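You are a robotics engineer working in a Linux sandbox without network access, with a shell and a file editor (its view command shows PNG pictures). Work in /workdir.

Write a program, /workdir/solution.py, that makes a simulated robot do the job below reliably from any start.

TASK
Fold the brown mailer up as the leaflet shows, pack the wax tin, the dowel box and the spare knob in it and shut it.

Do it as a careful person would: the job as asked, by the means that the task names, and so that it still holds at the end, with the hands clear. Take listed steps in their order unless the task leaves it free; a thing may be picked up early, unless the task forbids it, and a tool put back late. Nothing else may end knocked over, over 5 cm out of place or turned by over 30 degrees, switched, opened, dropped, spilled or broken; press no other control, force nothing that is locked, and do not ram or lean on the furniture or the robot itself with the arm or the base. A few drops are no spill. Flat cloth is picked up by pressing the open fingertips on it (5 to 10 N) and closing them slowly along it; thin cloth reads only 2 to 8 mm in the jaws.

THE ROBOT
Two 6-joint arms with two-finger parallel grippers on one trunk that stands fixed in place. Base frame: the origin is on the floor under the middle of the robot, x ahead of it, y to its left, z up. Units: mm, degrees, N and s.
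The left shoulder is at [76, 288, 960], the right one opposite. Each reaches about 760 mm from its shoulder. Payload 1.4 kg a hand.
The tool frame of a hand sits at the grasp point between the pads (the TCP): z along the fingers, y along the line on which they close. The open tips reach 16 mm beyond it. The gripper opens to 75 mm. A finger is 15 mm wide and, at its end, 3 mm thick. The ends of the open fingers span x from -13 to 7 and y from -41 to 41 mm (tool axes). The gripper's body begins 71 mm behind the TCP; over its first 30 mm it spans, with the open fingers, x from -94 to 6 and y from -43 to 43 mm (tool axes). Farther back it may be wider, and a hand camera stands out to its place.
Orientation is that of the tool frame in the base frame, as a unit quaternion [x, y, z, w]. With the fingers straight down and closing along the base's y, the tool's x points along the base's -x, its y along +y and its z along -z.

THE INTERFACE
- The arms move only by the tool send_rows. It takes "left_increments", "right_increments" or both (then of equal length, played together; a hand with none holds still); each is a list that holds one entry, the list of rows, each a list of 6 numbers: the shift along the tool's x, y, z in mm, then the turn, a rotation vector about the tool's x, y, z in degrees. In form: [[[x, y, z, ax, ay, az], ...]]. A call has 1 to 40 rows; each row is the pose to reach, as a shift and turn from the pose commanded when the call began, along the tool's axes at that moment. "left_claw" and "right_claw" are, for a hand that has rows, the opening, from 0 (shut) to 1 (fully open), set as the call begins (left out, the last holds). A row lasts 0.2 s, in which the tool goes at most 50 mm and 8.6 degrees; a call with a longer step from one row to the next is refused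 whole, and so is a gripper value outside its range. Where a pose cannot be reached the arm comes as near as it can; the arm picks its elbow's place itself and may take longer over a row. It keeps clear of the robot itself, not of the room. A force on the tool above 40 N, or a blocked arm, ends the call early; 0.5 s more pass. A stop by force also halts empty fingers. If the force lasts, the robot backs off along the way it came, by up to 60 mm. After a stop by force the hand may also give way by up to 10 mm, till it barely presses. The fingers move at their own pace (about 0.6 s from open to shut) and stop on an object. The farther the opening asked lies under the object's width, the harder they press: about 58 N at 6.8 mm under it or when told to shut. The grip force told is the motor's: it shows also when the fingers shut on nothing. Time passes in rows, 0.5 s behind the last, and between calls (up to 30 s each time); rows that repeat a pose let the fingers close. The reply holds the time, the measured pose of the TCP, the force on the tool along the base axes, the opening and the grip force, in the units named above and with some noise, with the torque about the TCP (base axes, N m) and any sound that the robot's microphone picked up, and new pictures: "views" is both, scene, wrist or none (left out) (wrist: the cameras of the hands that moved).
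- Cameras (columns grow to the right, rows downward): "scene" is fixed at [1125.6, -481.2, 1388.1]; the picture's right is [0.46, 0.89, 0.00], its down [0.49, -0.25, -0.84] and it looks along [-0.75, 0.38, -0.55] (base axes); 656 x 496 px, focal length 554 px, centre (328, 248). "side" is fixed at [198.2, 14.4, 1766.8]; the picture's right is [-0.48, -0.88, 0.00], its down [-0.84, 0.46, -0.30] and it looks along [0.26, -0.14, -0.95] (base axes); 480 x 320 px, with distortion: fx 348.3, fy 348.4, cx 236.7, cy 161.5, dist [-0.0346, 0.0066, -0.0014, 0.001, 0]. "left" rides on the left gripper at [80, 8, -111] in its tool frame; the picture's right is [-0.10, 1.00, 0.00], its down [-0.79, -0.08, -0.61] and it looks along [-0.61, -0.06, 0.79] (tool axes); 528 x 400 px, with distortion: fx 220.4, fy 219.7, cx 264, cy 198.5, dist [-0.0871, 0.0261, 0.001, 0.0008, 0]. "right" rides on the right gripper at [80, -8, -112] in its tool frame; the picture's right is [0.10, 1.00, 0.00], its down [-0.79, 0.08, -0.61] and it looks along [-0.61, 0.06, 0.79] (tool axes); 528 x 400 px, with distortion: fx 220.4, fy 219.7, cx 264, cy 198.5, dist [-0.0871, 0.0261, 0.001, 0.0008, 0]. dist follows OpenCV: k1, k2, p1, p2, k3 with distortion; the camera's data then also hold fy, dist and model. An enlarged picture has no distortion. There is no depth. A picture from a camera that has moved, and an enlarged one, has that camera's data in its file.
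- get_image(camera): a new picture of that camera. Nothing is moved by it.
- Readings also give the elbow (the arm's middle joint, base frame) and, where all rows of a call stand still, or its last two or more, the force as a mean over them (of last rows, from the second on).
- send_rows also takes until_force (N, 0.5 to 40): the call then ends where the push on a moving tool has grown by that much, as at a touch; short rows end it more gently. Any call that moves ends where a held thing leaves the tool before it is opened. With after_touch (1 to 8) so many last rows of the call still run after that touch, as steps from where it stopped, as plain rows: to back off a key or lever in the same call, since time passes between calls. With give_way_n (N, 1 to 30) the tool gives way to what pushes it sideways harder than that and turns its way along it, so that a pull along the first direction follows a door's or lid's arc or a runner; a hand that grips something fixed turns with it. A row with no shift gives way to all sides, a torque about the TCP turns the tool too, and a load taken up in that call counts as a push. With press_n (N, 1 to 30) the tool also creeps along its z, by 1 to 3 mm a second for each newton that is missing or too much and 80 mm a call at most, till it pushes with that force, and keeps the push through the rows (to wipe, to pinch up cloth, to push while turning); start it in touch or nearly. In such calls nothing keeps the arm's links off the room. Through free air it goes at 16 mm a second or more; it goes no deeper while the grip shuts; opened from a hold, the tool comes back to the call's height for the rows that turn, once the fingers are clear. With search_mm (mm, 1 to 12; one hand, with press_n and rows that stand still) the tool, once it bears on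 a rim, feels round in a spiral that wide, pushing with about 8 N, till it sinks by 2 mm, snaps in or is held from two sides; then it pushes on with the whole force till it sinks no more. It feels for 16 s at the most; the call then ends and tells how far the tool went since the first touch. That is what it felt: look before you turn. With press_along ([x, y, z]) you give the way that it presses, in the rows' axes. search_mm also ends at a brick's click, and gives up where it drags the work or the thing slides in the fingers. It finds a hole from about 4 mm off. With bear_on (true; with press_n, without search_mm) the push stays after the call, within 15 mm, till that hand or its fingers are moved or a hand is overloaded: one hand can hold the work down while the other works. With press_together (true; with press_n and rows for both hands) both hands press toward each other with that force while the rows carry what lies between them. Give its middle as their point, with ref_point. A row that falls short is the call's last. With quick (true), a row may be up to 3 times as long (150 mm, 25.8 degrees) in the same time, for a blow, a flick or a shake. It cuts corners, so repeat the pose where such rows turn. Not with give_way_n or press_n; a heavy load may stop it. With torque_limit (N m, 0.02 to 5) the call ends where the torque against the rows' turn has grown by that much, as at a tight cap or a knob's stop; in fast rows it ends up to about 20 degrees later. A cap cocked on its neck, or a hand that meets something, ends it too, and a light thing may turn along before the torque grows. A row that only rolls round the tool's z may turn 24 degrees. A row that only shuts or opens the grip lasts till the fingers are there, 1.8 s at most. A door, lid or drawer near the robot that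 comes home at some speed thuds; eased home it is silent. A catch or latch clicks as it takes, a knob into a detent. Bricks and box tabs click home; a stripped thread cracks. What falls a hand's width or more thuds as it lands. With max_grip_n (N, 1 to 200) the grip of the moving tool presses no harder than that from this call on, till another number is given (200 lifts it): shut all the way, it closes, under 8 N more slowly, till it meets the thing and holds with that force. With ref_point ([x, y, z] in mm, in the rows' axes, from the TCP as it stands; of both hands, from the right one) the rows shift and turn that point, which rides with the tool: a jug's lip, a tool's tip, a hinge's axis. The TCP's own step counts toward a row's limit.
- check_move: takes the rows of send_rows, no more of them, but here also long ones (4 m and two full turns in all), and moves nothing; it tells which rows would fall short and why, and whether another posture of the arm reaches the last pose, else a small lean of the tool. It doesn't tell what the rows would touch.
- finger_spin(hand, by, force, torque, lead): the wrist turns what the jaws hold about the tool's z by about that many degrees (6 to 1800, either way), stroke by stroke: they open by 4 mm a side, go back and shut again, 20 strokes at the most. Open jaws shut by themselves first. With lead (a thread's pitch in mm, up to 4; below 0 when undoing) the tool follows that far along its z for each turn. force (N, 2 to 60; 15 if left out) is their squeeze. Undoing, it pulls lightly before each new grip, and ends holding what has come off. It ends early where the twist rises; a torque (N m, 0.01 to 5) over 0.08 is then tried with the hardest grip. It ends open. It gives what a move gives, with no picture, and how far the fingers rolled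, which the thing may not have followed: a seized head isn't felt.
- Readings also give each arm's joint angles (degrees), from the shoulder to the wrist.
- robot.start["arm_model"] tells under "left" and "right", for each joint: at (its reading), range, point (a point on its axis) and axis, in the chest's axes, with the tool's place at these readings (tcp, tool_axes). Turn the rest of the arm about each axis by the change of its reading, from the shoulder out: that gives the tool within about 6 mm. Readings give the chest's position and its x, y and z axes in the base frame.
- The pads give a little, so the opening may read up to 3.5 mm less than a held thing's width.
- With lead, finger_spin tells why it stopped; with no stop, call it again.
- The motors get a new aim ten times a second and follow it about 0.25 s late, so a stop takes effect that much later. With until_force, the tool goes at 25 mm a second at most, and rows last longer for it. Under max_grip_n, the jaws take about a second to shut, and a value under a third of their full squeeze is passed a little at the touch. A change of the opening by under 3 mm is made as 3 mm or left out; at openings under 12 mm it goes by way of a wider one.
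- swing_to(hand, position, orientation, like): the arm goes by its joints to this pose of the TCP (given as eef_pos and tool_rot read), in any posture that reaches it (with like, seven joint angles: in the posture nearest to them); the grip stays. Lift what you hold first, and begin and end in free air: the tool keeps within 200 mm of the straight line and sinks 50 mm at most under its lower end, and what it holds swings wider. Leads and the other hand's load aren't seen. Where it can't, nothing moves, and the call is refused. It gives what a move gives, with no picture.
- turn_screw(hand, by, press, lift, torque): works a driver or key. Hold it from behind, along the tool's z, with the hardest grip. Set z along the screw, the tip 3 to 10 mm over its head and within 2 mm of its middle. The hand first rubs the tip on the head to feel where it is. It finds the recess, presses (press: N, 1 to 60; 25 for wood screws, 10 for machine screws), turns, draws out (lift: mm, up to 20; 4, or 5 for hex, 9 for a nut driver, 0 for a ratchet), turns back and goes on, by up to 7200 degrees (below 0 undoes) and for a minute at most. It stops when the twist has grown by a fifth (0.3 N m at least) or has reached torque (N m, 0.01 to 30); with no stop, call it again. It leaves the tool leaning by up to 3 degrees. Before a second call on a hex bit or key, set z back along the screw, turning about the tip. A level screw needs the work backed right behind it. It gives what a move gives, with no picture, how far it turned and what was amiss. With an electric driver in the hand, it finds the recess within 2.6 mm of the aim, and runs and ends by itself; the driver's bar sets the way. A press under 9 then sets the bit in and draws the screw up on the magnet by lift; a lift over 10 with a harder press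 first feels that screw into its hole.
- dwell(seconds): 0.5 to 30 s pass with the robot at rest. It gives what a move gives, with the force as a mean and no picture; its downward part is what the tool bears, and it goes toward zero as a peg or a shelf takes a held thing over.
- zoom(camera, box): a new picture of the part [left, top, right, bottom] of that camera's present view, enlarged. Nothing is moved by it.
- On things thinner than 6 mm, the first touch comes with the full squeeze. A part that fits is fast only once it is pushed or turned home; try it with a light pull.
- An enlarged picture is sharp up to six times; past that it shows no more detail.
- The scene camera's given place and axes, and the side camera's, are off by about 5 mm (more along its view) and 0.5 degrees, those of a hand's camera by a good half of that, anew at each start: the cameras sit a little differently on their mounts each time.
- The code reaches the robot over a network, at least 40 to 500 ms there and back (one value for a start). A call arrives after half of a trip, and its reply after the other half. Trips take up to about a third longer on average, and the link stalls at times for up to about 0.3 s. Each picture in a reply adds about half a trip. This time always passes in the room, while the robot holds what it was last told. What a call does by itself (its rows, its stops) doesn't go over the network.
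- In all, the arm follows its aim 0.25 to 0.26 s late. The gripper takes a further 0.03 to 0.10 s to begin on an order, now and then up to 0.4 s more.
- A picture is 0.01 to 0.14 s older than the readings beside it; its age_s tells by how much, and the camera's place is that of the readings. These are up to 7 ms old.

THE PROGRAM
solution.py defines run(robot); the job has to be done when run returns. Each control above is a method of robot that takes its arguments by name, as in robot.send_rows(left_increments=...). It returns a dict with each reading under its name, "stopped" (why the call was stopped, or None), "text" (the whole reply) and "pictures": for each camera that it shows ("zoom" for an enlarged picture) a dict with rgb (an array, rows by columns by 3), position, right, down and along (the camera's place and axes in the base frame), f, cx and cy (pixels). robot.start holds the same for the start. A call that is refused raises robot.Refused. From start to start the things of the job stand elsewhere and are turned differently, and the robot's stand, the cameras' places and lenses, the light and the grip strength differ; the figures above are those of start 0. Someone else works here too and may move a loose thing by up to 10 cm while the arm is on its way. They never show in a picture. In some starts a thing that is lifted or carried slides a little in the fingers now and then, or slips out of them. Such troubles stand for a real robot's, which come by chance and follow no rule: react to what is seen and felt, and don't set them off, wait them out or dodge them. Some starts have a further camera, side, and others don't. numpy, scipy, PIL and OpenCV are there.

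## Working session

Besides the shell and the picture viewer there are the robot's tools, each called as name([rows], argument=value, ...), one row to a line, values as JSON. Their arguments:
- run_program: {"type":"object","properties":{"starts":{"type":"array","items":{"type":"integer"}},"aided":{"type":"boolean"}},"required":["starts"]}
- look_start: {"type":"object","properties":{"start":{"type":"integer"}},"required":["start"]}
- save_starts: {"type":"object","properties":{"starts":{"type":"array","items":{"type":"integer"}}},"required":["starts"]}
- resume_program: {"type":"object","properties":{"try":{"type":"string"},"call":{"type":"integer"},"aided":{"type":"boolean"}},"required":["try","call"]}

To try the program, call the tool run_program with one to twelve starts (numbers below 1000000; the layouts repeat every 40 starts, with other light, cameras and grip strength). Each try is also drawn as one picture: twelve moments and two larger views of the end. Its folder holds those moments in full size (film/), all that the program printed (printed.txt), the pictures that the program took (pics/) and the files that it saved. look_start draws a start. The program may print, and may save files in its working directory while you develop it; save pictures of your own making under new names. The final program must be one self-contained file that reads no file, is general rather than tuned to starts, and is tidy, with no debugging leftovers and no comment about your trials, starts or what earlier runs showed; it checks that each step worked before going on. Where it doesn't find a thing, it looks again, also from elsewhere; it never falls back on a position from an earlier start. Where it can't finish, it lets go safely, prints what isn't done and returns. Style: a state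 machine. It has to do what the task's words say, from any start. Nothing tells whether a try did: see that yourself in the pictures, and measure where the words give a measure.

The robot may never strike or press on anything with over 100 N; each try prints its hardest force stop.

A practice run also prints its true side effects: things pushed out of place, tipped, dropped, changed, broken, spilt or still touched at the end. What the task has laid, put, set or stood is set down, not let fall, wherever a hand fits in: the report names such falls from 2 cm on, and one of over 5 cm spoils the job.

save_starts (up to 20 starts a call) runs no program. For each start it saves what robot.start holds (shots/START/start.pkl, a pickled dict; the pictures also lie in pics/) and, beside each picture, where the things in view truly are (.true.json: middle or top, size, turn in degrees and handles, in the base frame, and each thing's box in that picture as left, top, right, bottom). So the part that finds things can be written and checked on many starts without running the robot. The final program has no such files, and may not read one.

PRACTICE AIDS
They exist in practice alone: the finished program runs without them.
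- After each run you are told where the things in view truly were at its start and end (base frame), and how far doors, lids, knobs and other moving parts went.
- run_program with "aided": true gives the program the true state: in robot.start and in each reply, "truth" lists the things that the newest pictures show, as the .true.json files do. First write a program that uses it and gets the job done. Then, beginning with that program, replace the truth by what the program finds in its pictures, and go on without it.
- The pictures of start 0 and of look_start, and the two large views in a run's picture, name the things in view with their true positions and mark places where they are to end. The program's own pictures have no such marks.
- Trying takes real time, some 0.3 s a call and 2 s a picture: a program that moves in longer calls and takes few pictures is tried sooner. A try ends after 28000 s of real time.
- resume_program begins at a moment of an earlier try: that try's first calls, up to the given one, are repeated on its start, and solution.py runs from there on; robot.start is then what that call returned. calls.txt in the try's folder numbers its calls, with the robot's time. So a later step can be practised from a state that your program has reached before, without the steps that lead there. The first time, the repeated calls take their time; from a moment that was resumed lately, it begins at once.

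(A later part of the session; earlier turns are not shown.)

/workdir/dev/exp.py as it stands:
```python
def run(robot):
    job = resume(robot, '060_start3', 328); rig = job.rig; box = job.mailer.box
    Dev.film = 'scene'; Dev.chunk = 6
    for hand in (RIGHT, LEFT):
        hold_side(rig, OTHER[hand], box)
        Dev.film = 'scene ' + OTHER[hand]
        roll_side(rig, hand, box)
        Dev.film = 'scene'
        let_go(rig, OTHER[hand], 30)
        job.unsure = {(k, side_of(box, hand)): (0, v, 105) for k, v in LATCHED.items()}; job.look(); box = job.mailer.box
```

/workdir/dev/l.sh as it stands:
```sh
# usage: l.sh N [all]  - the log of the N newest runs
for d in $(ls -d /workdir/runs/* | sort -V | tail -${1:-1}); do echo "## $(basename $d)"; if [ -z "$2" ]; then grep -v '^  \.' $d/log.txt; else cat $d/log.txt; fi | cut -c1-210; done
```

```bash
cd /workdir && sh dev/l.sh 1 all
```

```text
## 062_start3
  . 331 hold_side.go l w44 e[0 0 0] F[-2  2  0] 411,-2,-91 fw=89 bw=84 rfe=93 rbe=90 rlw=20 lfe=93 lbe=91
  . 333 hold_side.grip l w1 e[0 0 0] F[0 0 2] 411,-2,-91 lfe=91
  . 335 hold_side.go l w1 e[-1  0  2] F[-2  1 15] 411,-2,-91
  . 338 roll_side.go l w1 e[-1  3 -1] F[-4  4 14] 412,5,-91 lfe=87 lbe=87 low=23
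  . 342 roll_side.go r w0 e[ 0 -1 -1] F[ 1  0 -2] 412,5,-91
  . 345 roll_side.move r w0 e[ 0 -2 -3] F[ 0  0 -1] l w1 e[ 0 -1  1] F[-4  1  9] 413,-4,-91 row=44 lfe=90 lbe=90 low=10
  . 348 roll_side.go r w0 e[-1 -3 -3] F[ 2 -2 -3] 413,-4,-92 row=72
  . 351 roll_side.go r w30 e[ -1 -10  -6] F[ 2 -2 -2] 412,-3,-92 rlw=46 row=77 lfe=92
  . 354 roll_side.go r w30 e[  1 -18  -8] F[-1 -9  5] 414,4,-91 rfe=112 rbe=97 rlw=86 row=91 lbe=93
  . 357 roll_side.go r w29 e[  1 -20  -1] F[ -2 -10  11] 414,4,-91 rlw=129 rwt=10 riw=8
  . 360 roll_side.go r w29 e[  3 -27   6] F[ -3 -11  18] 414,4,-91 rfe=118 rbe=101 rwt=32 riw=2
  . 363 roll_side.go r w0 e[ 2 -7  1] F[ 1 -1  3] 414,4,-91 rfe=108 rbe=96 rwt=28 riw=9
  . 366 roll_side.go r w0 e[-23 -14 -10] F[ 1 -2  3] 414,4,-91 rfe=98 rbe=93
  . 369 roll_side.go r w0 e[-25 -15  -9] F[-1 -2  8] 414,4,-91
  . 372 roll_side.go r w0 e[-25 -16  -7] F[-3 -3 19] 414,4,-91
  . 375 roll_side.go r w24 e[-23 -29  -2] F[ -7 -11  21] 414,5,-91 rfe=119 rbe=99 rwt=22 riw=3
  . 378 roll_side.back_off r w25 e[-1 -7 -1] F[2 0 0] 414,5,-92 rfe=93 rbe=91 rwt=14 riw=0 lfe=94
  . 380 run.let_go l w30 e[1 1 0] F[-1  1  0] 416,16,-93 row=83 rwt=16 riw=2 lfe=96 lbe=91
  . 382 run.let_go l w30 e[ 1 -1 -2] F[ 0  0 -2] 430,58,-99 fw=82 rlw=91 row=57 rwt=15 lfe=93
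LOOK 16 n388 t782 q0.46 423,59,-99.5 d[ 2.4 -0.1 -0.5] fw=82-1 rlw=91-69! row=51-1 rwt=14+26! low~8 (3s)
  . 391 hold_side.go r w44 e[5 3 4] F[-1  0  5] 429,58,-99 bw=60 lid=38 rlw=94 row=38
  . 393 hold_side.grip r w1 e[4 2 3] F[0 0 5] 435,59,-97 bw=62 lid=30 rlw=77 row=40
  . 395 hold_side.go r w1 e[4 1 3] F[ 1 -1 11] 435,59,-97 fw=86 bw=58 lid=35 rfe=90
  . 398 roll_side.go r w1 e[ 0 -5 -2] F[ 2 -1  5] 425,55,-94 bw=66 lid=25 rfe=80 rlw=67 row=38
g:2063 run:2074 roll_side:1286 swing:304 go:377 move:337 command:189  Trouble('a hand cannot reach [ 401.  221. 1001.]')
END n398 t800 real141
```

```bash
cd /workdir; wc -l src/*.py dev/aid.py dev/exp.py; cat src/10_rig.py
```

```text
   389 src/10_rig.py
    85 src/20_sight.py
   307 src/22_mailer.py
    79 src/24_things.py
   132 src/26_eyes.py
   473 src/30_steps.py
   468 src/40_job.py
   134 dev/aid.py
    10 dev/exp.py
  2077 total
"""Folds a roll-end mailer from its flat blank, packs three things in it and shuts it.

Lengths are in mm, angles in degrees and forces in N. The mailer's own frame has its
origin under the middle of the base, y toward the lid and z up.
"""
import copy
import re
from collections import Counter, namedtuple

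import cv2
import numpy as np
from scipy.linalg import block_diag
from scipy.ndimage import minimum_filter
from scipy.spatial.distance import cdist
from scipy.spatial.transform import Rotation

X, Y, Z = np.eye(3)
RAD = np.pi / 180
LEFT, RIGHT = HANDS = ('left', 'right')
OTHER = {LEFT: RIGHT, RIGHT: LEFT}
OUTWARD = {LEFT: 1, RIGHT: -1}
TABLE = 740.  # the height of the table's top


class Trouble(Exception):
    """A step did not come out as it should."""


# ------------------------------------------------------------------ geometry

def vec(*parts):
    return np.array(parts, float)


def unit(v):
    return np.asarray(v, float) / np.linalg.norm(v)


def sin(degrees):
    return np.sin(degrees * RAD)


def cos(degrees):
    return np.cos(degrees * RAD)


def wrap(degrees):
    return (degrees + 180) % 360 - 180


def skew(v):
    return np.array([[0, -v[2], v[1]], [v[2], 0, -v[0]], [-v[1], v[0], 0]], float)


def spin(rotation_vector):
    """The matrix of a rotation vector given in degrees."""
    return cv2.Rodrigues(np.asarray(rotation_vector, float) * RAD)[0]


def turn_of(matrix):
    return Rotation.from_matrix(matrix).as_rotvec(degrees=True)


def upright(camera):
    """The hand with its fingers down and its camera toward that bearing."""
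    return spin(camera * Z) @ np.diag([1., -1, -1])


def blend(a, b, share):
    return a[0] + (b[0] - a[0]) * share, a[1] @ spin(turn_of(a[1].T @ b[1]) * share)


class Place:
    """A frame that lies on the table."""

    def __init__(self, x, y, yaw):
        self.origin, self.yaw, self.axes = vec(x, y, TABLE), yaw, spin(yaw * Z)

    def at(self, x, y, z=0.):
        return self.origin + self.axes @ vec(x, y, z)

    def along(self, x, y, z=0.):
        return self.axes @ vec(x, y, z)

    def local(self, points):
        return (points - self.origin) @ self.axes

    def hand(self, lean_x, lean_y, camera):
        """A hand that leans toward x, then toward y, with its camera toward that bearing."""
        return self.axes @ spin(-lean_y * X) @ spin(lean_x * Y) @ upright(camera)


# ------------------------------------------------------------------ the arms

TIP = vec(0, 0, 16)
OPEN = 75.
JOINTS = [0, 1, 3, 4, 5, 6]
STIFFNESS = vec(450, 400, 400, 11, 11, 11)  # N m per radian
BEAM = vec(-200, -435, 800), vec(165, 435, 860)  # the corners of the beam that bears the arms
FINGER_BALLS = np.array([(0, 2, 9, 8), (-12, 4, -14, 15), (-30, 6, -38, 21)])  # x, y, z and radius
HAND_BALLS = np.array([(-20, 20, -76, 32), (-20, -20, -76, 32), (-68, 20, -76, 32), (-68, -20, -76, 32),
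                       (-44, 0, -125, 32), (-44, 0, -170, 34), (35, 0, -122, 12), (88, 0, -119, 24)])

# Where a point of the hand is to be, and the force that the hand is to meet there.
Aim = namedtuple('Aim', 'at axes force point', defaults=(np.zeros(3), TIP))


class Arm:
    """One arm's kinematics, and how far the real arm lies from what its motors read."""

    def __init__(self, model, chest):
        self.home = vec(*model['at'])[JOINTS] * RAD
        self.limits = np.array(model['range'])[JOINTS] * RAD
        self.pivots = np.array(model['point'])[JOINTS] + chest
        self.shafts = np.array([unit(model['axis'][k]) for k in JOINTS])
        self.skews = [skew(shaft) for shaft in self.shafts]
        self.tcp = vec(*model['tcp']) + chest
        self.tool = Rotation.from_matrix(np.array(model['tool_axes']).T).as_matrix()
        self.errors = np.zeros(24)  # joint zeros, arm mount, sag by joint, camera mount; six of each

    def forward(self, q):
        axes, shift = np.eye(3), np.zeros(3)
        pivots, shafts = np.zeros((2, 6, 3))
        for k, (angle, cross) in enumerate(zip(q - self.home, self.skews)):
            pivots[k], shafts[k] = axes @ self.pivots[k] + shift, axes @ self.shafts[k]
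            axes = axes + axes @ (np.sin(angle) * cross + (1 - np.cos(angle)) * cross @ cross)
            shift = pivots[k] - axes @ self.pivots[k]
        tcp = axes @ self.tcp + shift
        return tcp, axes @ self.tool, np.vstack([np.cross(shafts, tcp - pivots).T, shafts.T]), pivots

    def inverse(self, tcp, axes, q=None):
        """The joint angles for a pose, or the nearest to it, and whether they reach it."""
        if q is None:
            wrist = tcp + axes @ vec(-44, 0, -166) - self.pivots[0]
            bearing = np.arctan2(wrist[1], wrist[0]) / RAD
            roll = wrap(np.arctan2(axes[1, 0], axes[0, 0]) / RAD - bearing - 180)
            q = vec(bearing * self.shafts[0, 2], 30, 90, 55, 90, roll * self.shafts[5, 2]) * RAD
        for _ in range(40):
            now, now_axes, jacobian, _ = self.forward(q)
            miss = np.r_[tcp - now, 200 * RAD * turn_of(axes @ now_axes.T)]
            if np.abs(miss).max() < .02:
                return q, True
            jacobian[3:] *= 200
            change = np.linalg.solve(jacobian.T @ jacobian + 4 * np.eye(6), jacobian.T @ miss)
            q = q + change * min(1, .5 / np.abs(change).max())
        return q, False

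    def margin(self, q):
        """The degrees that are left to the nearest limit of a joint."""
        return min((q - self.limits[:, 0]).min(), (self.limits[:, 1] - q).min()) / RAD

    def balls(self, q, width):
        """The middles and radii of balls that hold the fingers, the hand, the wrist and the forearm."""
        (tcp, axes), (_, _, jacobian, pivots) = self.true_pose(q), self.forward(q)
        finger = FINGER_BALLS + (0, width / 2, 0, 0)
        hand = np.r_[finger, finger * (1, -1, 1, 1), HAND_BALLS]
        motor = tcp + axes @ vec(-44, 0, -166) + 72 * jacobian[3:, 4]
        forearm = np.linspace(pivots[3], pivots[2], 5)
        return np.r_[tcp + hand[:, :3] @ axes.T, [motor], forearm], np.r_[hand[:, 3], [40] * 6]

    def sensitivity(self, q):
        """How the TCP shifts and turns with each of the arm's own errors."""
        tcp, axes, jacobian, pivots = self.forward(q)
        joints = np.vstack([jacobian[:3] * RAD, jacobian[3:]])
        mount = np.eye(6)
        mount[:3, 3:] = -skew(tcp - self.pivots[0]) * RAD
        weight = tcp + axes @ vec(-30, 0, -110)
        load = (jacobian[3:].T * np.cross(weight - pivots, -Z)).sum(1) / 100
        return np.hstack([joints, mount, joints * load])

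    def error(self, q):
        error = self.sensitivity(q) @ self.errors[:18]
        return error[:3], spin(error[3:])

    def posture(self, tcp, axes, q=None):
        """What the motors read when the hand truly has this pose, and their margin."""
        shift, twist = self.error(self.inverse(tcp, axes, q)[0])
        q, reached = self.inverse(tcp - shift, twist.T @ axes, q)
        return q, self.margin(q) if reached else -99.

    def true_pose(self, q):
        (tcp, axes, _, _), (shift, twist) = self.forward(q), self.error(q)
        return tcp + shift, twist @ axes

    def command(self, tcp, axes, force, moment, q):
        """The pose to ask for, so that the hand truly comes to this one against that load."""
        q, margin = self.posture(tcp, axes, q)
        if margin < 0:
            raise Trouble(f'a hand cannot reach {tcp.round()}')
        give = self.forward(q)[2].T @ np.r_[force, moment] / 1000 / STIFFNESS
        return *self.forward(q - give)[:2], q


class Rig:
    """The robot, moved and read in true poses."""

    def __init__(self, robot):
        self.robot, self.reading = robot, robot.start
        chest = vec(*robot.start['chest position'])
        self.arms = {hand: Arm(robot.start['arm_model'][hand], chest) for hand in HANDS}
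        self.sent, self.goal = {}, {}
        self.adrift = set()  # the hands whose commanded pose is only known roughly
        self.loaded = set()  # the hands that carry a thing
        self.obstacles = np.zeros((0, 3))  # points of what stands on the table
        for hand in HANDS:
            self.settle(hand)

    def call(self, control, **arguments):
        reply = getattr(self.robot, control)(**arguments)
        if 'left_eef_pos' in reply:
            self.reading = reply
        return reply

    def joints(self, hand):
        return vec(*self.reading[hand + '_joint angles'])[JOINTS] * RAD

    def width(self, hand):
        return self.reading[hand + '_gripper_width']

    def force(self, hand):
        return vec(*self.reading[hand + '_force'])

    def read_pose(self, hand, reading=None):
        reading = reading or self.reading
        return vec(*reading[hand + '_eef_pos']), Rotation.from_quat(reading[hand + '_tool_rot']).as_matrix()

    def pose(self, hand):
        tcp, axes = self.read_pose(hand)
        shift, twist = self.arms[hand].error(self.joints(hand))
        return tcp + shift, twist @ axes

    def here(self, hand, point=TIP):
        tcp, axes = self.pose(hand)
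        return Aim(tcp + axes @ point, axes, point=point)

    def settle(self, hand):
        """Takes the measured pose as the commanded one, as the robot does after a stop."""
        self.sent[hand], self.goal[hand] = self.read_pose(hand), self.here(hand)
        self.adrift.add(hand)

    def postures(self, hand, aims, q=None):
        """The joint angles for each of these aims, and the least margin to a joint's limit."""
        postures, least = [], 180
        for aim in aims:
            q, margin = self.arms[hand].posture(aim.at - aim.axes @ aim.point, aim.axes, q)
            postures.append(q)
            least = min(least, margin)
        return postures, least

    def reaches(self, hand, aims):
        return self.postures(hand, aims)[1]

    def room(self, hand, q, width, obstacles):
        """For each of the arm's balls, how far it is from the beam and from these points."""
        middles, radii = self.arms[hand].balls(q, width)
        room = np.linalg.norm(middles - np.clip(middles, *BEAM), axis=1)
        if len(obstacles):
            room = np.minimum(room, cdist(middles, obstacles).min(1))
        return room - radii

    def line(self, hand, start, end):
        """Aims on the way that the joints take most simply, straightened where the arm can follow."""
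        (first,), _ = self.postures(hand, [start])
        (last,), _ = self.postures(hand, [end])
        count = 2 + int(max(np.linalg.norm(end.at - start.at) / 40, np.abs(last - first).max() / RAD / 12))
        shares = np.linspace(0, 1, count)[1:-1]
        poses = [self.arms[hand].true_pose(first + (last - first) * share) for share in shares]
        curved = [Aim(tcp + axes @ end.point, axes, point=end.point) for tcp, axes in poses]
        straight = [aim._replace(at=start.at + (end.at - start.at) * share) for aim, share in zip(curved, shares)]
        return (straight if self.reaches(hand, straight) > 3 else curved) + [end]

    def route(self, hand, end, width, company=True):
        """The shortest of a few ways to the aim that keeps clear of things, or else the clearest."""
        start, other = self.here(hand, end.point), OTHER[hand]
        width = max(self.width(hand), width or 0)
        middles, radii = self.arms[other].balls(self.joints(other), self.width(other))

        def room(aims):
            postures, margin = self.postures(hand, aims, self.joints(hand) if aims[0] is start else None)
            least = np.inf if margin > 1 else -1000
            for q in postures:
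                own, sizes = self.arms[hand].balls(q, width)
                apart = (cdist(own, middles) - radii - sizes[:, None]).min() if company else np.inf
                least = min(least, self.room(hand, q, width, self.obstacles).min(), apart,
                            (own[:, 2] - sizes).min() - TABLE)
            return least

        def gates(aim):
            shifts = -80 * aim.axes[:, 2], 130 * Z, vec(0, 140 * OUTWARD[hand], 50)
            return [[]] + [[aim._replace(at=aim.at + by)] for by in shifts]

        enough, best = min(22, room([start]), room([end])) - 2, (-np.inf, None)
        choices = [[start, *first, *second, end] for first in gates(start) for second in gates(end)]
        for stops in sorted(choices, key=lambda stops: sum(
                40 + np.linalg.norm(a.at - b.at) for a, b in zip(stops, stops[1:]))):
            way = [aim for a, b in zip(stops, stops[1:]) for aim in self.line(hand, a, b)]
            best = max(best, (room([start] + way), way), key=lambda pair: pair[0])
            if best[0] > enough:
                break
        return best[1]

    def swing(self, hand, aim, width=None, hold=0):
        """Goes to the aim through free air."""
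        self.go(hand, *self.route(hand, aim, width), width=width, step=45, turn=8.2, hold=hold)

    def swing_apart(self, aims):
        """Takes the hands, opened, to aims on their own sides."""
        ways = {hand: self.route(hand, aim, None, len(aims) == 1) for hand, aim in aims.items()}
        self.move(ways, step=45, turn=8.2)
        self.move({hand: [aim] for hand, aim in aims.items()}, dict.fromkeys(aims, OPEN), hold=1, max_grip_n=200)
        for hand in self.adrift & set(aims):
            tcp, axes = self.sent[hand]
            self.call('swing_to', hand=hand, position=tcp.tolist(), like=list(self.reading[hand + '_joint angles']),
                      orientation=Rotation.from_matrix(axes).as_quat().tolist())
            self.adrift.discard(hand)

    def move(self, ways, widths={}, step=30, turn=6, hold=0, **options):
        """Leads each hand through its aims, both in step, and sets the jaws as it begins."""
        legs = max(map(len, ways.values()))
        ways = {hand: [self.goal[hand]] + way + way[-1:] * (legs - len(way)) for hand, way in ways.items()}
        q = {hand: self.joints(hand) for hand in ways}
        rows = []
        for leg in range(legs):
            ends, count = {}, 1
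            for hand, way in ways.items():
                a, b = way[leg:leg + 2]
                start = a.at + a.axes @ (b.point - a.point)
                ends[hand] = (start, a.axes), (b.at, b.axes)
                count = max(count, np.linalg.norm(b.at - start) / step, np.linalg.norm(b.force - a.force) / 7,
                            np.linalg.norm(turn_of(a.axes.T @ b.axes)) / turn)
            for share in np.linspace(0, 1, int(np.ceil(count)) + 1)[1:]:
                rows.append({})
                for hand, way in ways.items():
                    a, b = way[leg:leg + 2]
                    at, axes = blend(*ends[hand], share)
                    force, lever = a.force + (b.force - a.force) * share, axes @ b.point
                    *rows[-1][hand], q[hand] = self.arms[hand].command(
                        at - lever, axes, force, np.cross(lever, force), q[hand])
        self.goal.update({hand: way[-1] for hand, way in ways.items()})
        options.update({hand + '_claw': float(np.clip(width / OPEN, 0, 1)) for hand, width in widths.items()})
        self.play(rows + rows[-1:] * hold, options)

    def subdivide(self, rows):
        """The rows with as many more between them as the limit on a step asks for."""
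        fine = [self.sent]
        for row in rows:
            last = fine[-1]
            count = max(max(np.linalg.norm(pose[0] - last[hand][0]) / 48,
                            np.linalg.norm(turn_of(last[hand][1].T @ pose[1])) / 8.3) for hand, pose in row.items())
            fine += [{hand: blend(last[hand], pose, share) for hand, pose in row.items()}
                     for share in np.linspace(0, 1, int(count) + 2)[1:]]
        return fine[1:]

    def play(self, rows, options):
        """Sends the rows. Card that slides out of loose jaws is no reason to give up."""
        hands = list(rows[0])
        while rows:
            rows = self.subdivide(rows)
            part, rows = rows[:40], rows[40:]
            for hand in hands:
                tcp, axes = self.sent[hand]
                options[hand + '_increments'] = [[np.r_[(row[hand][0] - tcp) @ axes,
                                                        turn_of(axes.T @ row[hand][1])].tolist() for row in part]]
            reply = self.call('send_rows', **options)
            self.sent.update(part[-1])
            slid = re.search(r'row (\d+).*left the tool', reply['stopped'] or '')
            if slid and not self.loaded & set(hands):
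                self.sent.update({hand: self.read_pose(hand) for hand in hands})
                self.adrift.update(hands)
                rows = part[max(0, int(slid[1]) - 1):] + rows
            elif reply['stopped'] or re.search('out of reach|passed its limit', reply['text']):
                for hand in hands:
                    self.settle(hand)
                raise Trouble(f'a move was stopped ({reply["stopped"] or "out of reach"})')

    def go(self, hand, *aims, width=None, **options):
        self.move({hand: list(aims) or [self.goal[hand]]}, {} if width is None else {hand: width}, **options)

    def grip(self, hand, width, force=200, hold=3):
        self.go(hand, width=width, hold=hold, max_grip_n=force)

    def dwell(self, seconds):
        self.call('dwell', seconds=seconds)

    def shift(self, hand, by, **options):
        self.go(hand, self.goal[hand]._replace(at=self.goal[hand].at + by, force=np.zeros(3)), **options)

    def park(self, hand):
        self.swing(hand, Aim(vec(260, 470 * OUTWARD[hand], 930), upright(180)))
```

```bash
cd /workdir; cat src/30_steps.py
```

```text
# ------------------------------------------------------------------ folding

PRY_X = 30  # where along the front wall the first fold is made
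HUB = (0, 46)  # the middle of the flat blank
SPOTS = [(side * x, y) for side in (1, -1) for x, y in (
    (180, 28), (180, -28), (124, 0), (115, 80), (115, -80), (55, -82), (60, 82), (105, 178), (45, 242), (60, 150),
    (60, 0))]
HOVER = 45  # the height from which fingertips come down on the flat blank
SETTING = 8  # seconds for which a crease is held, to take its set
HOLD_X, HOLD_LEAN = 56, 20  # where the helping hand holds the front wall, and how it leans
GRIP_DEPTH = 28  # how far from its crease the fingertips hold the front wall


def side_of(box, hand):
    """The sign of the mailer's x on this hand's side of the robot."""
    return 1 if box.axes[1, 0] * OUTWARD[hand] > 0 else -1


def bearing(side, degrees):
    """A bearing that is given for the mailer's +x side, mirrored to this side."""
    return degrees if side > 0 else 180 - degrees


def on_front(box, x, angle, side, lean=0, crease=(-56, .8), force=np.zeros(3), depth=GRIP_DEPTH):
    """The hand in the plane of the front wall, when that stands at this angle."""
    return Aim(box.at(x, crease[0] - depth * cos(angle), crease[1] + depth * sin(angle)),
               box.hand(side * lean, angle - 90, bearing(side, 0)), force)


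def back_off(rig, hand, by, width=None):
    """Draws the fingers back along their own line."""
    rig.shift(hand, -by * rig.goal[hand].axes[:, 2], width=width)


def take_front(rig, hand, box, x, angle, lean=0):
    """Pinches the front wall from above, sets it upright and tells how high it is held."""
    side = side_of(box, hand)
    for slant in (angle, (angle + 90) / 2, 90):
        astride = on_front(box, x, angle, side, lean, depth=GRIP_DEPTH + 2)
        astride = astride._replace(axes=on_front(box, x, slant, side, lean).axes)
        above = astride._replace(at=astride.at - 65 * astride.axes[:, 2])
        if rig.reaches(hand, [above, astride]) > 6 and (above.at - 180 * above.axes[:, 2])[0] > 190:
            break
    rig.swing(hand, above._replace(at=above.at + 15 * Z), 55)
    rig.go(hand, above, astride)
    rig.grip(hand, 0)
    rig.go(hand, on_front(box, x, 90, side, lean), on_front(box, x, 90, side, lean, force=8 * Z), hold=1)
    depth = box.local(rig.here(hand).at)[2] - .8
    rig.goal[hand] = on_front(box, x, 90, side, lean, depth=depth)
    return depth


def let_go(rig, hand, width=25):
    rig.go(hand, rig.goal[hand]._replace(force=np.zeros(3)), width=width, hold=2)
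    back_off(rig, hand, 60)


def press_down(rig, hand, at, axes, width, force=14, height=90):
    rig.swing(hand, Aim(at + height * Z, axes), width)
    rig.go(hand, *[Aim(at + gap * Z, axes) for gap in (20, 9, 4, 0)], Aim(at, axes, force * Z))


def lift_off(rig, hand, height=90):
    rig.go(hand, rig.goal[hand]._replace(force=np.zeros(3)),
           rig.goal[hand]._replace(at=rig.goal[hand].at + height * Z, force=np.zeros(3)))


def drag(rig, places, touches, press=10):
    """Slides the flat blank through these places under a fingertip of each hand."""
    ways = {}
    for hand, (spot, axes) in touches.items():
        points = [place.at(*spot, 1.6) for place in places]
        steps = np.diff(points, axis=0)
        ways[hand] = [Aim(point, axes, press * (Z - .55 * step / max(np.linalg.norm(step), 2)))
                      for point, step in zip(points[1:], steps)] + [Aim(points[-1], axes, press * Z)]
        press_down(rig, hand, points[0], axes, 0, press, HOVER)
    rig.move(ways, step=15)
    rig.move({hand: [way[-1]._replace(force=np.zeros(3)), Aim(way[-1].at + HOVER * Z, way[-1].axes)]
              for hand, way in ways.items()})


# A fingertip on a spot of the blank, and the balls that hold its arm at some places of a slide.
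Touch = namedtuple('Touch', 'spot axes middles radii')


def touch_at(rig, hand, spot, places, edge):
    """A way for the hand to stay on that spot of the blank through these places, or None."""
    track = np.array([place.at(*spot) for place in places])
    if track[:, 0].min() < max(edge + 18, 205) or (track[:, 1] * OUTWARD[hand]).min() < -160:
        return None
    for camera, lean in ((125, 0), (125, 15), (100, 10), (150, 22)):
        axes = leaning(camera * OUTWARD[hand], lean)
        postures, margin = rig.postures(hand, [Aim(at, axes) for at in (*track, *(track[[0, -1]] + HOVER * Z))])
        if margin > 9 and min(rig.room(hand, q, 0, rig.obstacles[rig.obstacles[:, 2] > TABLE + 15]).min()
                              for q in postures) > 12:
            middles, radii = zip(*[rig.arms[hand].balls(q, 0) for q in postures])
            return Touch(spot, axes, middles, radii[0])
    return None


def plan_drag(rig, box, goal, edge):
    """The longest slide toward the goal for which both hands find a spot on the blank."""
    turn = wrap(goal.yaw - box.yaw)
    for share in (1, .7, .5, .35, .2):
        swept = turn * share
        if abs(swept) > 70:
            continue
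        hub = goal.at(*HUB)
        if abs(turn) > 30:
            hub[0] = edge + 110
        first = box.at(*HUB)
        places = between(box, placed(HUB, first + (hub - first) * min(1, 1.5 * share), box.yaw + 1.1 * swept), HUB)
        some = places[::max(1, len(places) // 3)] + places[-1:]
        left, right = ([touch for spot in SPOTS if (touch := touch_at(rig, hand, spot, some, edge))] for hand in HANDS)
        pairs = [(np.linalg.norm(np.subtract(a.spot, b.spot)), a, b) for a in left for b in right
                 if all((cdist(*middles) - a.radii - b.radii[:, None]).min() > 25
                        for middles in zip(b.middles, a.middles))]
        apart, a, b = max(pairs, key=lambda pair: pair[0], default=(0, None, None))
        if apart > 250:
            return places, {LEFT: a[:2], RIGHT: b[:2]}
    raise Trouble('the hands find no hold on the blank')


def between(start, end, spot=(0, 0)):
    """Places from start to end, over which that spot of the mailer goes straight."""
    turn, first, last = wrap(end.yaw - start.yaw), start.at(*spot), end.at(*spot)
    count = 2 + int(max(abs(turn) / 6, np.linalg.norm(last - first) / 15))
    return [placed(spot, first + (last - first) * share, start.yaw + turn * share)
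            for share in np.linspace(0, 1, count)]


def placed(spot, at, yaw):
    """The place that has this spot of the mailer at that point."""
    return Place(*(at[:2] - (spin(yaw * Z) @ vec(*spot, 0))[:2]), yaw)


def pry_front(rig, hand, box):
    """Clamps the flat front wall between its crease and its edge and levers the edge up."""
    side = side_of(box, hand)
    tilted = lambda lean: box.hand(0, lean, bearing(side, 0))
    press_down(rig, hand, box.at(side * PRY_X, -74, .8), tilted(-2), OPEN, 24)
    rig.grip(hand, 0, force=14, hold=5)
    inner = vec(0, -side * rig.width(hand) / 2, 16)
    pivot = rig.here(hand, inner).at * vec(1, 1, 0) + box.at(0, 0, 1.6) * Z
    for lean in (0, 10, 17, 24, 31, 40):
        rig.go(hand, Aim(pivot, tilted(lean), 28 * Z, inner), turn=4)
        if rig.width(hand) < 40:
            break
    rig.go(hand, Aim(pivot + 12 * Z, tilted(lean), point=inner), width=OPEN)
    rig.go(hand, Aim(box.at(side * PRY_X, -80, 60), tilted(0)))


def push_front_up(rig, hand, box):
    """One finger holds the base down while the other pushes the half raised wall over."""
    side = side_of(box, hand)
    tilted = lambda lean: box.hand(0, lean, bearing(side, 0))
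    press_down(rig, hand, box.at(side * PRY_X, -74, .8), tilted(0), OPEN, 21)
    rig.grip(hand, 0, force=7, hold=5)
    inner = vec(0, -side * rig.width(hand) / 2, 16)
    pivot = rig.here(hand, inner).at * vec(1, 1, 0) + box.at(0, 0, 1.6) * Z
    rig.go(hand, *[Aim(pivot, tilted(lean), 24 * Z, inner) for lean in (2, 25)], turn=4)
    rig.go(hand, Aim(pivot, tilted(38), 24 * Z, inner), max_grip_n=16, width=0, turn=4, hold=4)
    tip = rig.here(hand).at
    rig.go(hand, Aim(tip + 3 * Z, tilted(38)), Aim(tip + 3 * Z, tilted(0)))
    rig.go(hand, Aim(tip + box.along(0, -6, 20), tilted(0)), width=45)
    lift_off(rig, hand, 50)


def fold_back(rig, hand, box, depth):
    """Tips the base, by the held front wall, over the back wall and down again."""
    side, helper = side_of(box, hand), OTHER[hand]

    def tipped(base, wall, press=0., spring=0., away=0.):
        crease = 56 - away - 112 * cos(min(base, 130)), .8 + 112 * sin(base)
        return on_front(box, side * PRY_X, wall, side, crease=crease, depth=depth,
                        force=box.axes @ spin(-base * X) @ vec(0, -press, -spring))

    press_down(rig, helper, box.at(-side * 72, 94, 1.6), box.hand(-side * 38, 25, bearing(-side, 0)), 0, 14)
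    rig.go(hand, tipped(15, 90, 0, 1), tipped(30, 90, 0, 1), tipped(45, 90, 1, 2), tipped(60, 90, 3, 2),
           tipped(75, 90, 5, 2), tipped(90, 93, 8, 2), tipped(103, 100, 10, 2))
    for _ in range(2):
        depth -= (rig.here(hand).at - rig.goal[hand].at) @ rig.goal[hand].axes[:, 2]
        rig.go(hand, tipped(107, 102, 11, 2))
    pin = rig.goal[helper]._replace(force=np.zeros(3))
    rig.go(helper, *[pin._replace(at=pin.at + box.along(-side * out, back, up))
                     for out, back, up in ((0, 0, 0), (10, 5, 20), (130, 30, 60), (250, 30, 120))])
    rig.park(helper)
    rig.go(hand, tipped(117, 112, 10, 2), tipped(127, 120, 6, 2), tipped(138, 125, 4, 2), tipped(150, 128, 2, 2))
    rig.dwell(SETTING)
    rig.go(hand, *[tipped(base, wall, away=away) for base, wall, away in (
        (135, 125, 0), (120, 120, 10), (105, 112, 25), (90, 105, 45), (70, 105, 45), (50, 105, 45), (35, 105, 30),
        (18, 105, 12), (0, 110, 0), (0, 90, 0))])


def carry(rig, hand, box, to):
    """Slides the mailer by the held front wall to another place."""
    aim = rig.goal[hand]
    at, axes = box.local(aim.at), box.axes.T @ aim.axes
    rig.go(hand, *[Aim(place.at(*at), place.axes @ axes) for place in between(box, to)[1:]])
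    return to


def pin_side(rig, hand, box):
    """Holds the flat side panel on this hand's side down."""
    side = side_of(box, hand)
    press_down(rig, hand, box.at(side * 168, -3, 1.6), box.hand(side * 35, 0, bearing(side, 0)), OPEN, 18)


def crease_front(rig, hand, box, angle):
    """Pushes the front wall well over, so that it springs back to upright."""
    side = side_of(box, hand)

    def outside(wall, gap=4, reach=42):
        return Aim(box.at(0, -56 - reach * cos(wall) - gap * sin(wall), reach * sin(wall) - gap * cos(wall)),
                   box.hand(side * 18, np.interp(wall, (50, 110), (-22, -5)), bearing(side, 0)))

    way = [outside(wall)._replace(force=np.interp(wall, (80, 150), (0, 5)) * box.along(0, -1, .8))
           for wall in np.linspace(angle, 150, 10)]
    before = way[0]._replace(at=way[0].at + box.along(0, -26))
    rig.swing(hand, before._replace(at=before.at + 70 * Z), 0)
    rig.go(hand, before, *way)
    rig.dwell(SETTING)
    rig.go(hand, outside(130), outside(110), outside(90), outside(75), outside(75)._replace(at=outside(75).at + 70 * Z))


def raise_lid(rig, hand, box, angle):
    """Pushes the lid forward by its wing, so that the back wall settles upright."""
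    side = side_of(box, hand)
    behind = lambda lid, x=104: Aim(box.at(side * x, 60 + 112 * cos(lid), 112 * sin(lid)),
                                    box.hand(side * 50, -7, bearing(side, -90)))
    rig.swing(hand, behind(angle - 14, 190), 0)
    rig.go(hand, *[behind(lid) for lid in np.linspace(angle - 14, 108, 5)])
    rig.go(hand, behind(90), behind(75), behind(75, 190))


def fold_ear(rig, hand, box, end, wall):
    """Hooks a finger behind the ear at this end (+1 is the back) and pushes it well round.

    At the back the jaws stand open, which keeps the hand's body in front of the lid's wing.
    """
    side = side_of(box, hand)
    width, forward = (60, 10) if end > 0 else (0, 0)

    def behind(angle, reach=39, gap=3, height=23):
        crease = 56 + height * cos(wall) / sin(wall)
        at = box.at(side * (93.4 + reach * cos(angle) + gap * sin(angle)),
                    end * (crease - reach * sin(angle) + gap * cos(angle)), height)
        axes = box.hand(side * np.interp(angle, (20, 90), (48, 43)), -forward, bearing(side, 0))
        return Aim(at, axes, point=vec(0, -side * width / 2, 16))

    hook = behind(0, 37, 15)
    beside = hook._replace(at=hook.at + box.along(side * 40, 0, 5))
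    rig.swing(hand, beside._replace(at=beside.at + box.along(side * 10, -end * 10, 45)), width)
    rig.go(hand, beside, hook, *[behind(angle) for angle in np.linspace(10, 152, 10)])
    rig.dwell(SETTING)
    rig.go(hand, *[behind(angle) for angle in (125, 105, 85, 65)],
           behind(65)._replace(at=behind(65).at + box.along(side * 60, 0, 30)))


def hold_front(rig, hand, box, angle):
    """Takes the front wall near this hand's end of it, out of the other hand's way."""
    return take_front(rig, hand, box, side_of(box, hand) * HOLD_X, angle, HOLD_LEAN)


def holding(box, hand, depth, angle):
    side = side_of(box, hand)
    return on_front(box, side * HOLD_X, angle, side, HOLD_LEAN, depth=depth)


def hold_side(rig, hand, box):
    """Pinches both ears on this hand's side at once, or the wall that holds them, and presses them down."""
    side = side_of(box, hand)
    astride = lambda z, force=0: Aim(box.at(side * 93.4, 5, z), box.hand(0, -32, bearing(side, -90)), force * Z)
    rig.swing(hand, astride(95), 44)
    rig.go(hand, astride(65), astride(18))
    rig.grip(hand, 0)
    rig.go(hand, astride(13, 6), hold=1)
    rig.goal[hand] = astride(box.local(rig.here(hand).at)[2], 6)


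def roll_side(rig, hand, box):
    """Raises the side panel on this hand's side, rolls it over the ears and pinches it home."""
    side, helper = side_of(box, hand), OTHER[hand]
    level = rig.goal[helper]
    edge, roll = box.at(-side * 95.7, 0), spin(box.along(0, -side * 24))
    rig.go(helper, Aim(edge + roll @ (level.at - edge), roll @ level.axes, level.force))

    def inner_tip(x, z, outward, forward, gap=30):
        return Aim(box.at(side * x, -7, z), box.hand(side * outward, -forward, bearing(side, -90)),
                   point=vec(0, side * gap / 2, 16))

    rig.swing(hand, inner_tip(235, 110, 62, 0, 0), 0)
    rig.go(hand, inner_tip(225, 50, 65, 0, 0), inner_tip(152, 44, 65, 0, 0))
    rig.move({hand: [inner_tip(134, 42, 60, 0, 0)], helper: [level]})
    rig.go(hand, inner_tip(122, 48, 50, 8, 0), inner_tip(112, 56, 40, 18, 0))
    rig.go(hand, inner_tip(108, 64, 35, 22), inner_tip(101, 76, 30, 28), width=30)
    rig.go(hand, inner_tip(87, 78, 27, 30), inner_tip(76, 70, 25, 30), inner_tip(71, 57, 22, 30), step=12)
    rig.go(hand, inner_tip(70, 42, 10, 30), step=12)
    rig.go(hand, inner_tip(71, 24, 0, 30), step=12)
    rig.go(hand, inner_tip(93, 23, 0, 30, 0), width=0, step=4, hold=3, max_grip_n=200)
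    for grip, height in ((12, 18), (8, 14), (5, 10)):
        if 'click' in rig.reading['text']:
            break
        rig.go(hand, inner_tip(93, height, 0, 30, 0)._replace(force=12 * Z), width=0, step=2, hold=3, max_grip_n=grip)
    rig.go(hand, rig.goal[hand]._replace(force=np.zeros(3)), width=25, hold=2, max_grip_n=200)
    back_off(rig, hand, 70)


# ------------------------------------------------------------------ packing

LOW, OVER_WALLS = 34, 78  # the heights at which things are carried
ACROSS = {TIN: 52, DOWELS: 38, KNOB: 34}  # the width by which each thing is gripped
BERTHS = {KNOB: (-2, -22, 20), TIN: (-36, 13, 35), DOWELS: (43, -2, 29)}  # x, y and the hand's lean


# A way to hold a thing: the hand, the bearing of its camera, its lean and the thing's width in its jaws.
Grasp = namedtuple('Grasp', 'hand camera lean across')


def body(name, place):
    """Points on the rim of the thing's top."""
    rim = grid((-30, -15, 0, 15, 30), (-19, 0, 19)) if name == DOWELS else rings(ACROSS[name] / 2)
    return np.array([place.at(x, y, 20) for x, y in rim])


def over(at, grasp, height):
    return Aim(vec(*at[:2], TABLE + height), leaning(grasp.camera, grasp.lean))


def ease(rig, at, grasp, obstacles):
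    """How freely the hand gets at a thing in this way: the least of its margins, in degrees and mm."""
    postures, margin = rig.postures(grasp.hand, [over(at, grasp, 6), over(at, grasp, OVER_WALLS)])
    if margin < 3:
        return margin - 100
    middles, radii = rig.arms[grasp.hand].balls(postures[0], OPEN)
    above = (middles[:, 2] - radii)[len(FINGER_BALLS) * 2:].min() - TABLE
    return min(margin, above, *[rig.room(grasp.hand, q, OPEN, obstacles).min() + 5 for q in postures], 25)


def best_grasp(rig, name, place, obstacles, leans, endwise=False):
    """The easiest way to take the thing with one of these leans, the first of them preferred, and its ease."""
    hand = LEFT if place.origin[1] > 0 else RIGHT
    if name == DOWELS:
        ways = [(place.yaw + turn, 60 if turn % 180 else 38) for turn in range(0, 360, 90 if endwise else 180)]
    else:
        ways = [(camera * OUTWARD[hand], ACROSS[name]) for camera in range(45, 230, 15)]
    grasps = [Grasp(hand, camera, lean, across) for camera, across in ways for lean in leans]
    eases = [ease(rig, place.origin, grasp, obstacles) for grasp in grasps]
    best = np.argmax([value - abs(grasp.lean - leans[0]) / 8 - abs(wrap(grasp.camera - 150 * OUTWARD[hand])) / 30
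                      for grasp, value in zip(grasps, eases)])
    return grasps[best], eases[best]


def pick_up(rig, at, grasp):
    """Takes the thing under the hand and lifts it."""
    rig.go(grasp.hand, over(at, grasp, LOW - 6), over(at, grasp, 6), step=15)
    rig.grip(grasp.hand, 0, 14, hold=5)
    if abs(rig.width(grasp.hand) + 1 - grasp.across) > 7:
        raise Trouble('the jaws missed the thing')
    rig.loaded.add(grasp.hand)
    rig.go(grasp.hand, over(at, grasp, LOW))


def set_down(rig, at, grasp):
    """Lowers the held thing onto the point under it and lets go."""
    hand, floor = grasp.hand, at[2] - TABLE
    if rig.width(hand) < grasp.across - 12:
        raise Trouble('the thing has slipped out of the jaws')
    rig.go(hand, over(at, grasp, rig.goal[hand].at[2] - TABLE), over(at, grasp, floor + 13), over(at, grasp, floor + 5))
    rig.loaded.discard(hand)
    rig.grip(hand, grasp.across + 8, hold=2)
    rig.go(hand, over(at, grasp, OVER_WALLS))


# ------------------------------------------------------------------ shutting

def on_lid(box, tilt, x, along, inward=0.):
    """A point beside the lid, which is that far on its way from upright to shut."""
    return box.at(x, 55.5 - along * sin(tilt) - inward * cos(tilt), 54.9 + along * cos(tilt) - inward * sin(tilt))


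def on_tuck(box, hand, tilt, lean, press=0., shear=0., reach=26, x=45):
    """The hand astride the tuck flap, which leans forward by that much."""
    side = side_of(box, hand)
    return Aim(on_lid(box, tilt, side * x, 109.5) + box.along(0, -reach * sin(lean), reach * cos(lean)),
               box.axes @ spin(lean * X) @ spin(side * 34 * Y) @ upright(bearing(side, 0)),
               box.along(0, -press * sin(tilt) - shear * cos(tilt), press * cos(tilt) - shear * sin(tilt)))


def take_tuck(rig, hand, box, lid):
    """Pinches the tuck flap and holds the mailer down by it, with the lid upright."""
    lean = max(lid, 0)
    rig.swing(hand, on_tuck(box, hand, lid, lean + 12, reach=45, x=150), 60)
    rig.go(hand, on_tuck(box, hand, lid, lean + 5, reach=35, x=100), on_tuck(box, hand, lid, lean))
    rig.grip(hand, 0)
    rig.go(hand, on_tuck(box, hand, 0, 0, 4))


def leave_tuck(rig, hand, box):
    rig.go(hand, on_tuck(box, hand, 0, 0), width=40, hold=2)
    rig.go(hand, on_tuck(box, hand, 0, 5, reach=35, x=100), on_tuck(box, hand, 0, 15, reach=45, x=170))


def fold_wing(rig, hand, box, peak=150):
    """Pushes the wing on this hand's side well round, so that it springs back to square."""
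    side, helper = side_of(box, hand), OTHER[hand]

    def behind(angle, reach=33, gap=3, push=0.):
        at = on_lid(box, 0, side * (87.4 + reach * cos(angle) + gap * sin(angle)), 76,
                    reach * sin(angle) - gap * cos(angle))
        heading = np.interp(angle, (60, 150), (0, 30))
        return Aim(at, box.axes @ spin(-side * heading * Z) @ spin(side * 60 * Y) @ upright(bearing(side, 0)),
                   push * box.along(side * sin(angle), cos(angle)))

    rig.swing(hand, behind(0, 95, 22), 0)
    held = rig.goal[helper]
    way = [behind(angle, push=min(3, 1 + angle / 60)) for angle in np.linspace(10, peak, 10)]
    rig.go(hand, behind(0, 33, 22))
    rig.move({hand: way, helper: [held._replace(force=held.force - aim.force) for aim in way]}, step=15)
    rig.dwell(SETTING)
    rig.move({hand: [behind(angle) for angle in (130, 110, 90, 70)] + [behind(70, 33, 60)], helper: [held]})


def crease_tuck(rig, hand, box):
    """Turns the held tuck flap forward, and then the lid a little."""
    helper = OTHER[hand]
    take_front(rig, helper, box, side_of(box, helper) * 62, 88, 32)
    rig.go(helper, rig.goal[helper]._replace(force=6 * Z))
    rig.go(hand, *[on_tuck(box, hand, -.62 * lean, lean, 0, .5 + lean / 60) for lean in np.linspace(12, 74, 7)])
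    rig.dwell(SETTING)
    rig.go(hand, *[on_tuck(box, hand, tilt, lean) for tilt, lean in ((-25, 70), (-8, 64), (10, 64), (2, 66))])
    rig.go(hand, width=30, hold=2)
    rig.shift(hand, box.along(side_of(box, hand) * 110, -10, 5))
    let_go(rig, helper)


def tuck_in(rig, hand, box, lid, tuck):
    """Draws the lid down with one finger on it and one on its flap, which goes in behind the front wall.

    The other hand stands behind the mailer and keeps it from sliding off.
    """
    side, helper, width = side_of(box, hand), OTHER[hand], 50

    def astride(tilt, angle, gap=1., drag=0., reach=30, x=18):
        at = on_lid(box, tilt, side * x, 109.5 + reach * cos(angle) + gap * sin(angle),
                    reach * sin(angle) - gap * cos(angle))
        push = max(0, angle - tuck + 8) / 18 * (gap < 5)
        return Aim(at, box.hand(side * 35, min(0, 50 - tilt), bearing(side, 0)),
                   box.axes @ spin((tilt + angle) * X) @ vec(0, push, -drag), vec(5, side * width / 2, 16))

    def on_top(tilt, along, lean, opening=width, press=2.):
        return Aim(on_lid(box, tilt, side * 18, along, -1), box.hand(side * 35, -lean, bearing(side, 0)), press * Z,
                   vec(5, -side * opening / 2, 16))

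    def backing(x, y, z, force=np.zeros(3)):
        return Aim(box.at(-side * x, y, z), box.hand(-side * 52, 20, bearing(-side, 0)), force)

    rig.swing(hand, astride(lid, tuck, 30, x=170), width)
    rig.go(hand, astride(lid, tuck, 25), astride(lid, tuck),
           *[astride(tilt, tuck + tilt / 5) for tilt in np.linspace(lid + 8, 47, 4)], step=15)
    rig.swing(helper, backing(150, 80, 72), 0)
    rig.go(helper, backing(40, 72, 60), backing(12, 68, 44), backing(12, 59, 44))
    way = [astride(tilt, angle, drag=drag) for tilt, angle, drag in (
        (47, 85, .2), (48, 98, .5), (50, 108, .8), (53, 114, 1), (60, 114, 1.3), (67, 114, 1.3), (74, 112, 1.3))]
    for part in (way[:2], way[2:4], way[4:]):
        rig.move({hand: part, helper: [backing(12, 59, 44, -aim.force * vec(1, 1, 0)) for aim in part]}, step=8, hold=1)
    rig.move({hand: [on_top(77, 62, 14), on_top(81, 62, 3)], helper: [backing(12, 60, 44)]}, step=8, turn=4)
    rig.go(helper, backing(12, 66, 44), backing(150, 80, 72))
    rig.go(hand, on_top(83, 76, 0, OPEN), on_top(90, 78, 0, OPEN), on_top(90, 78, 0, OPEN, 12), width=OPEN, step=8)
    rig.dwell(3)
    lift_off(rig, hand)
```

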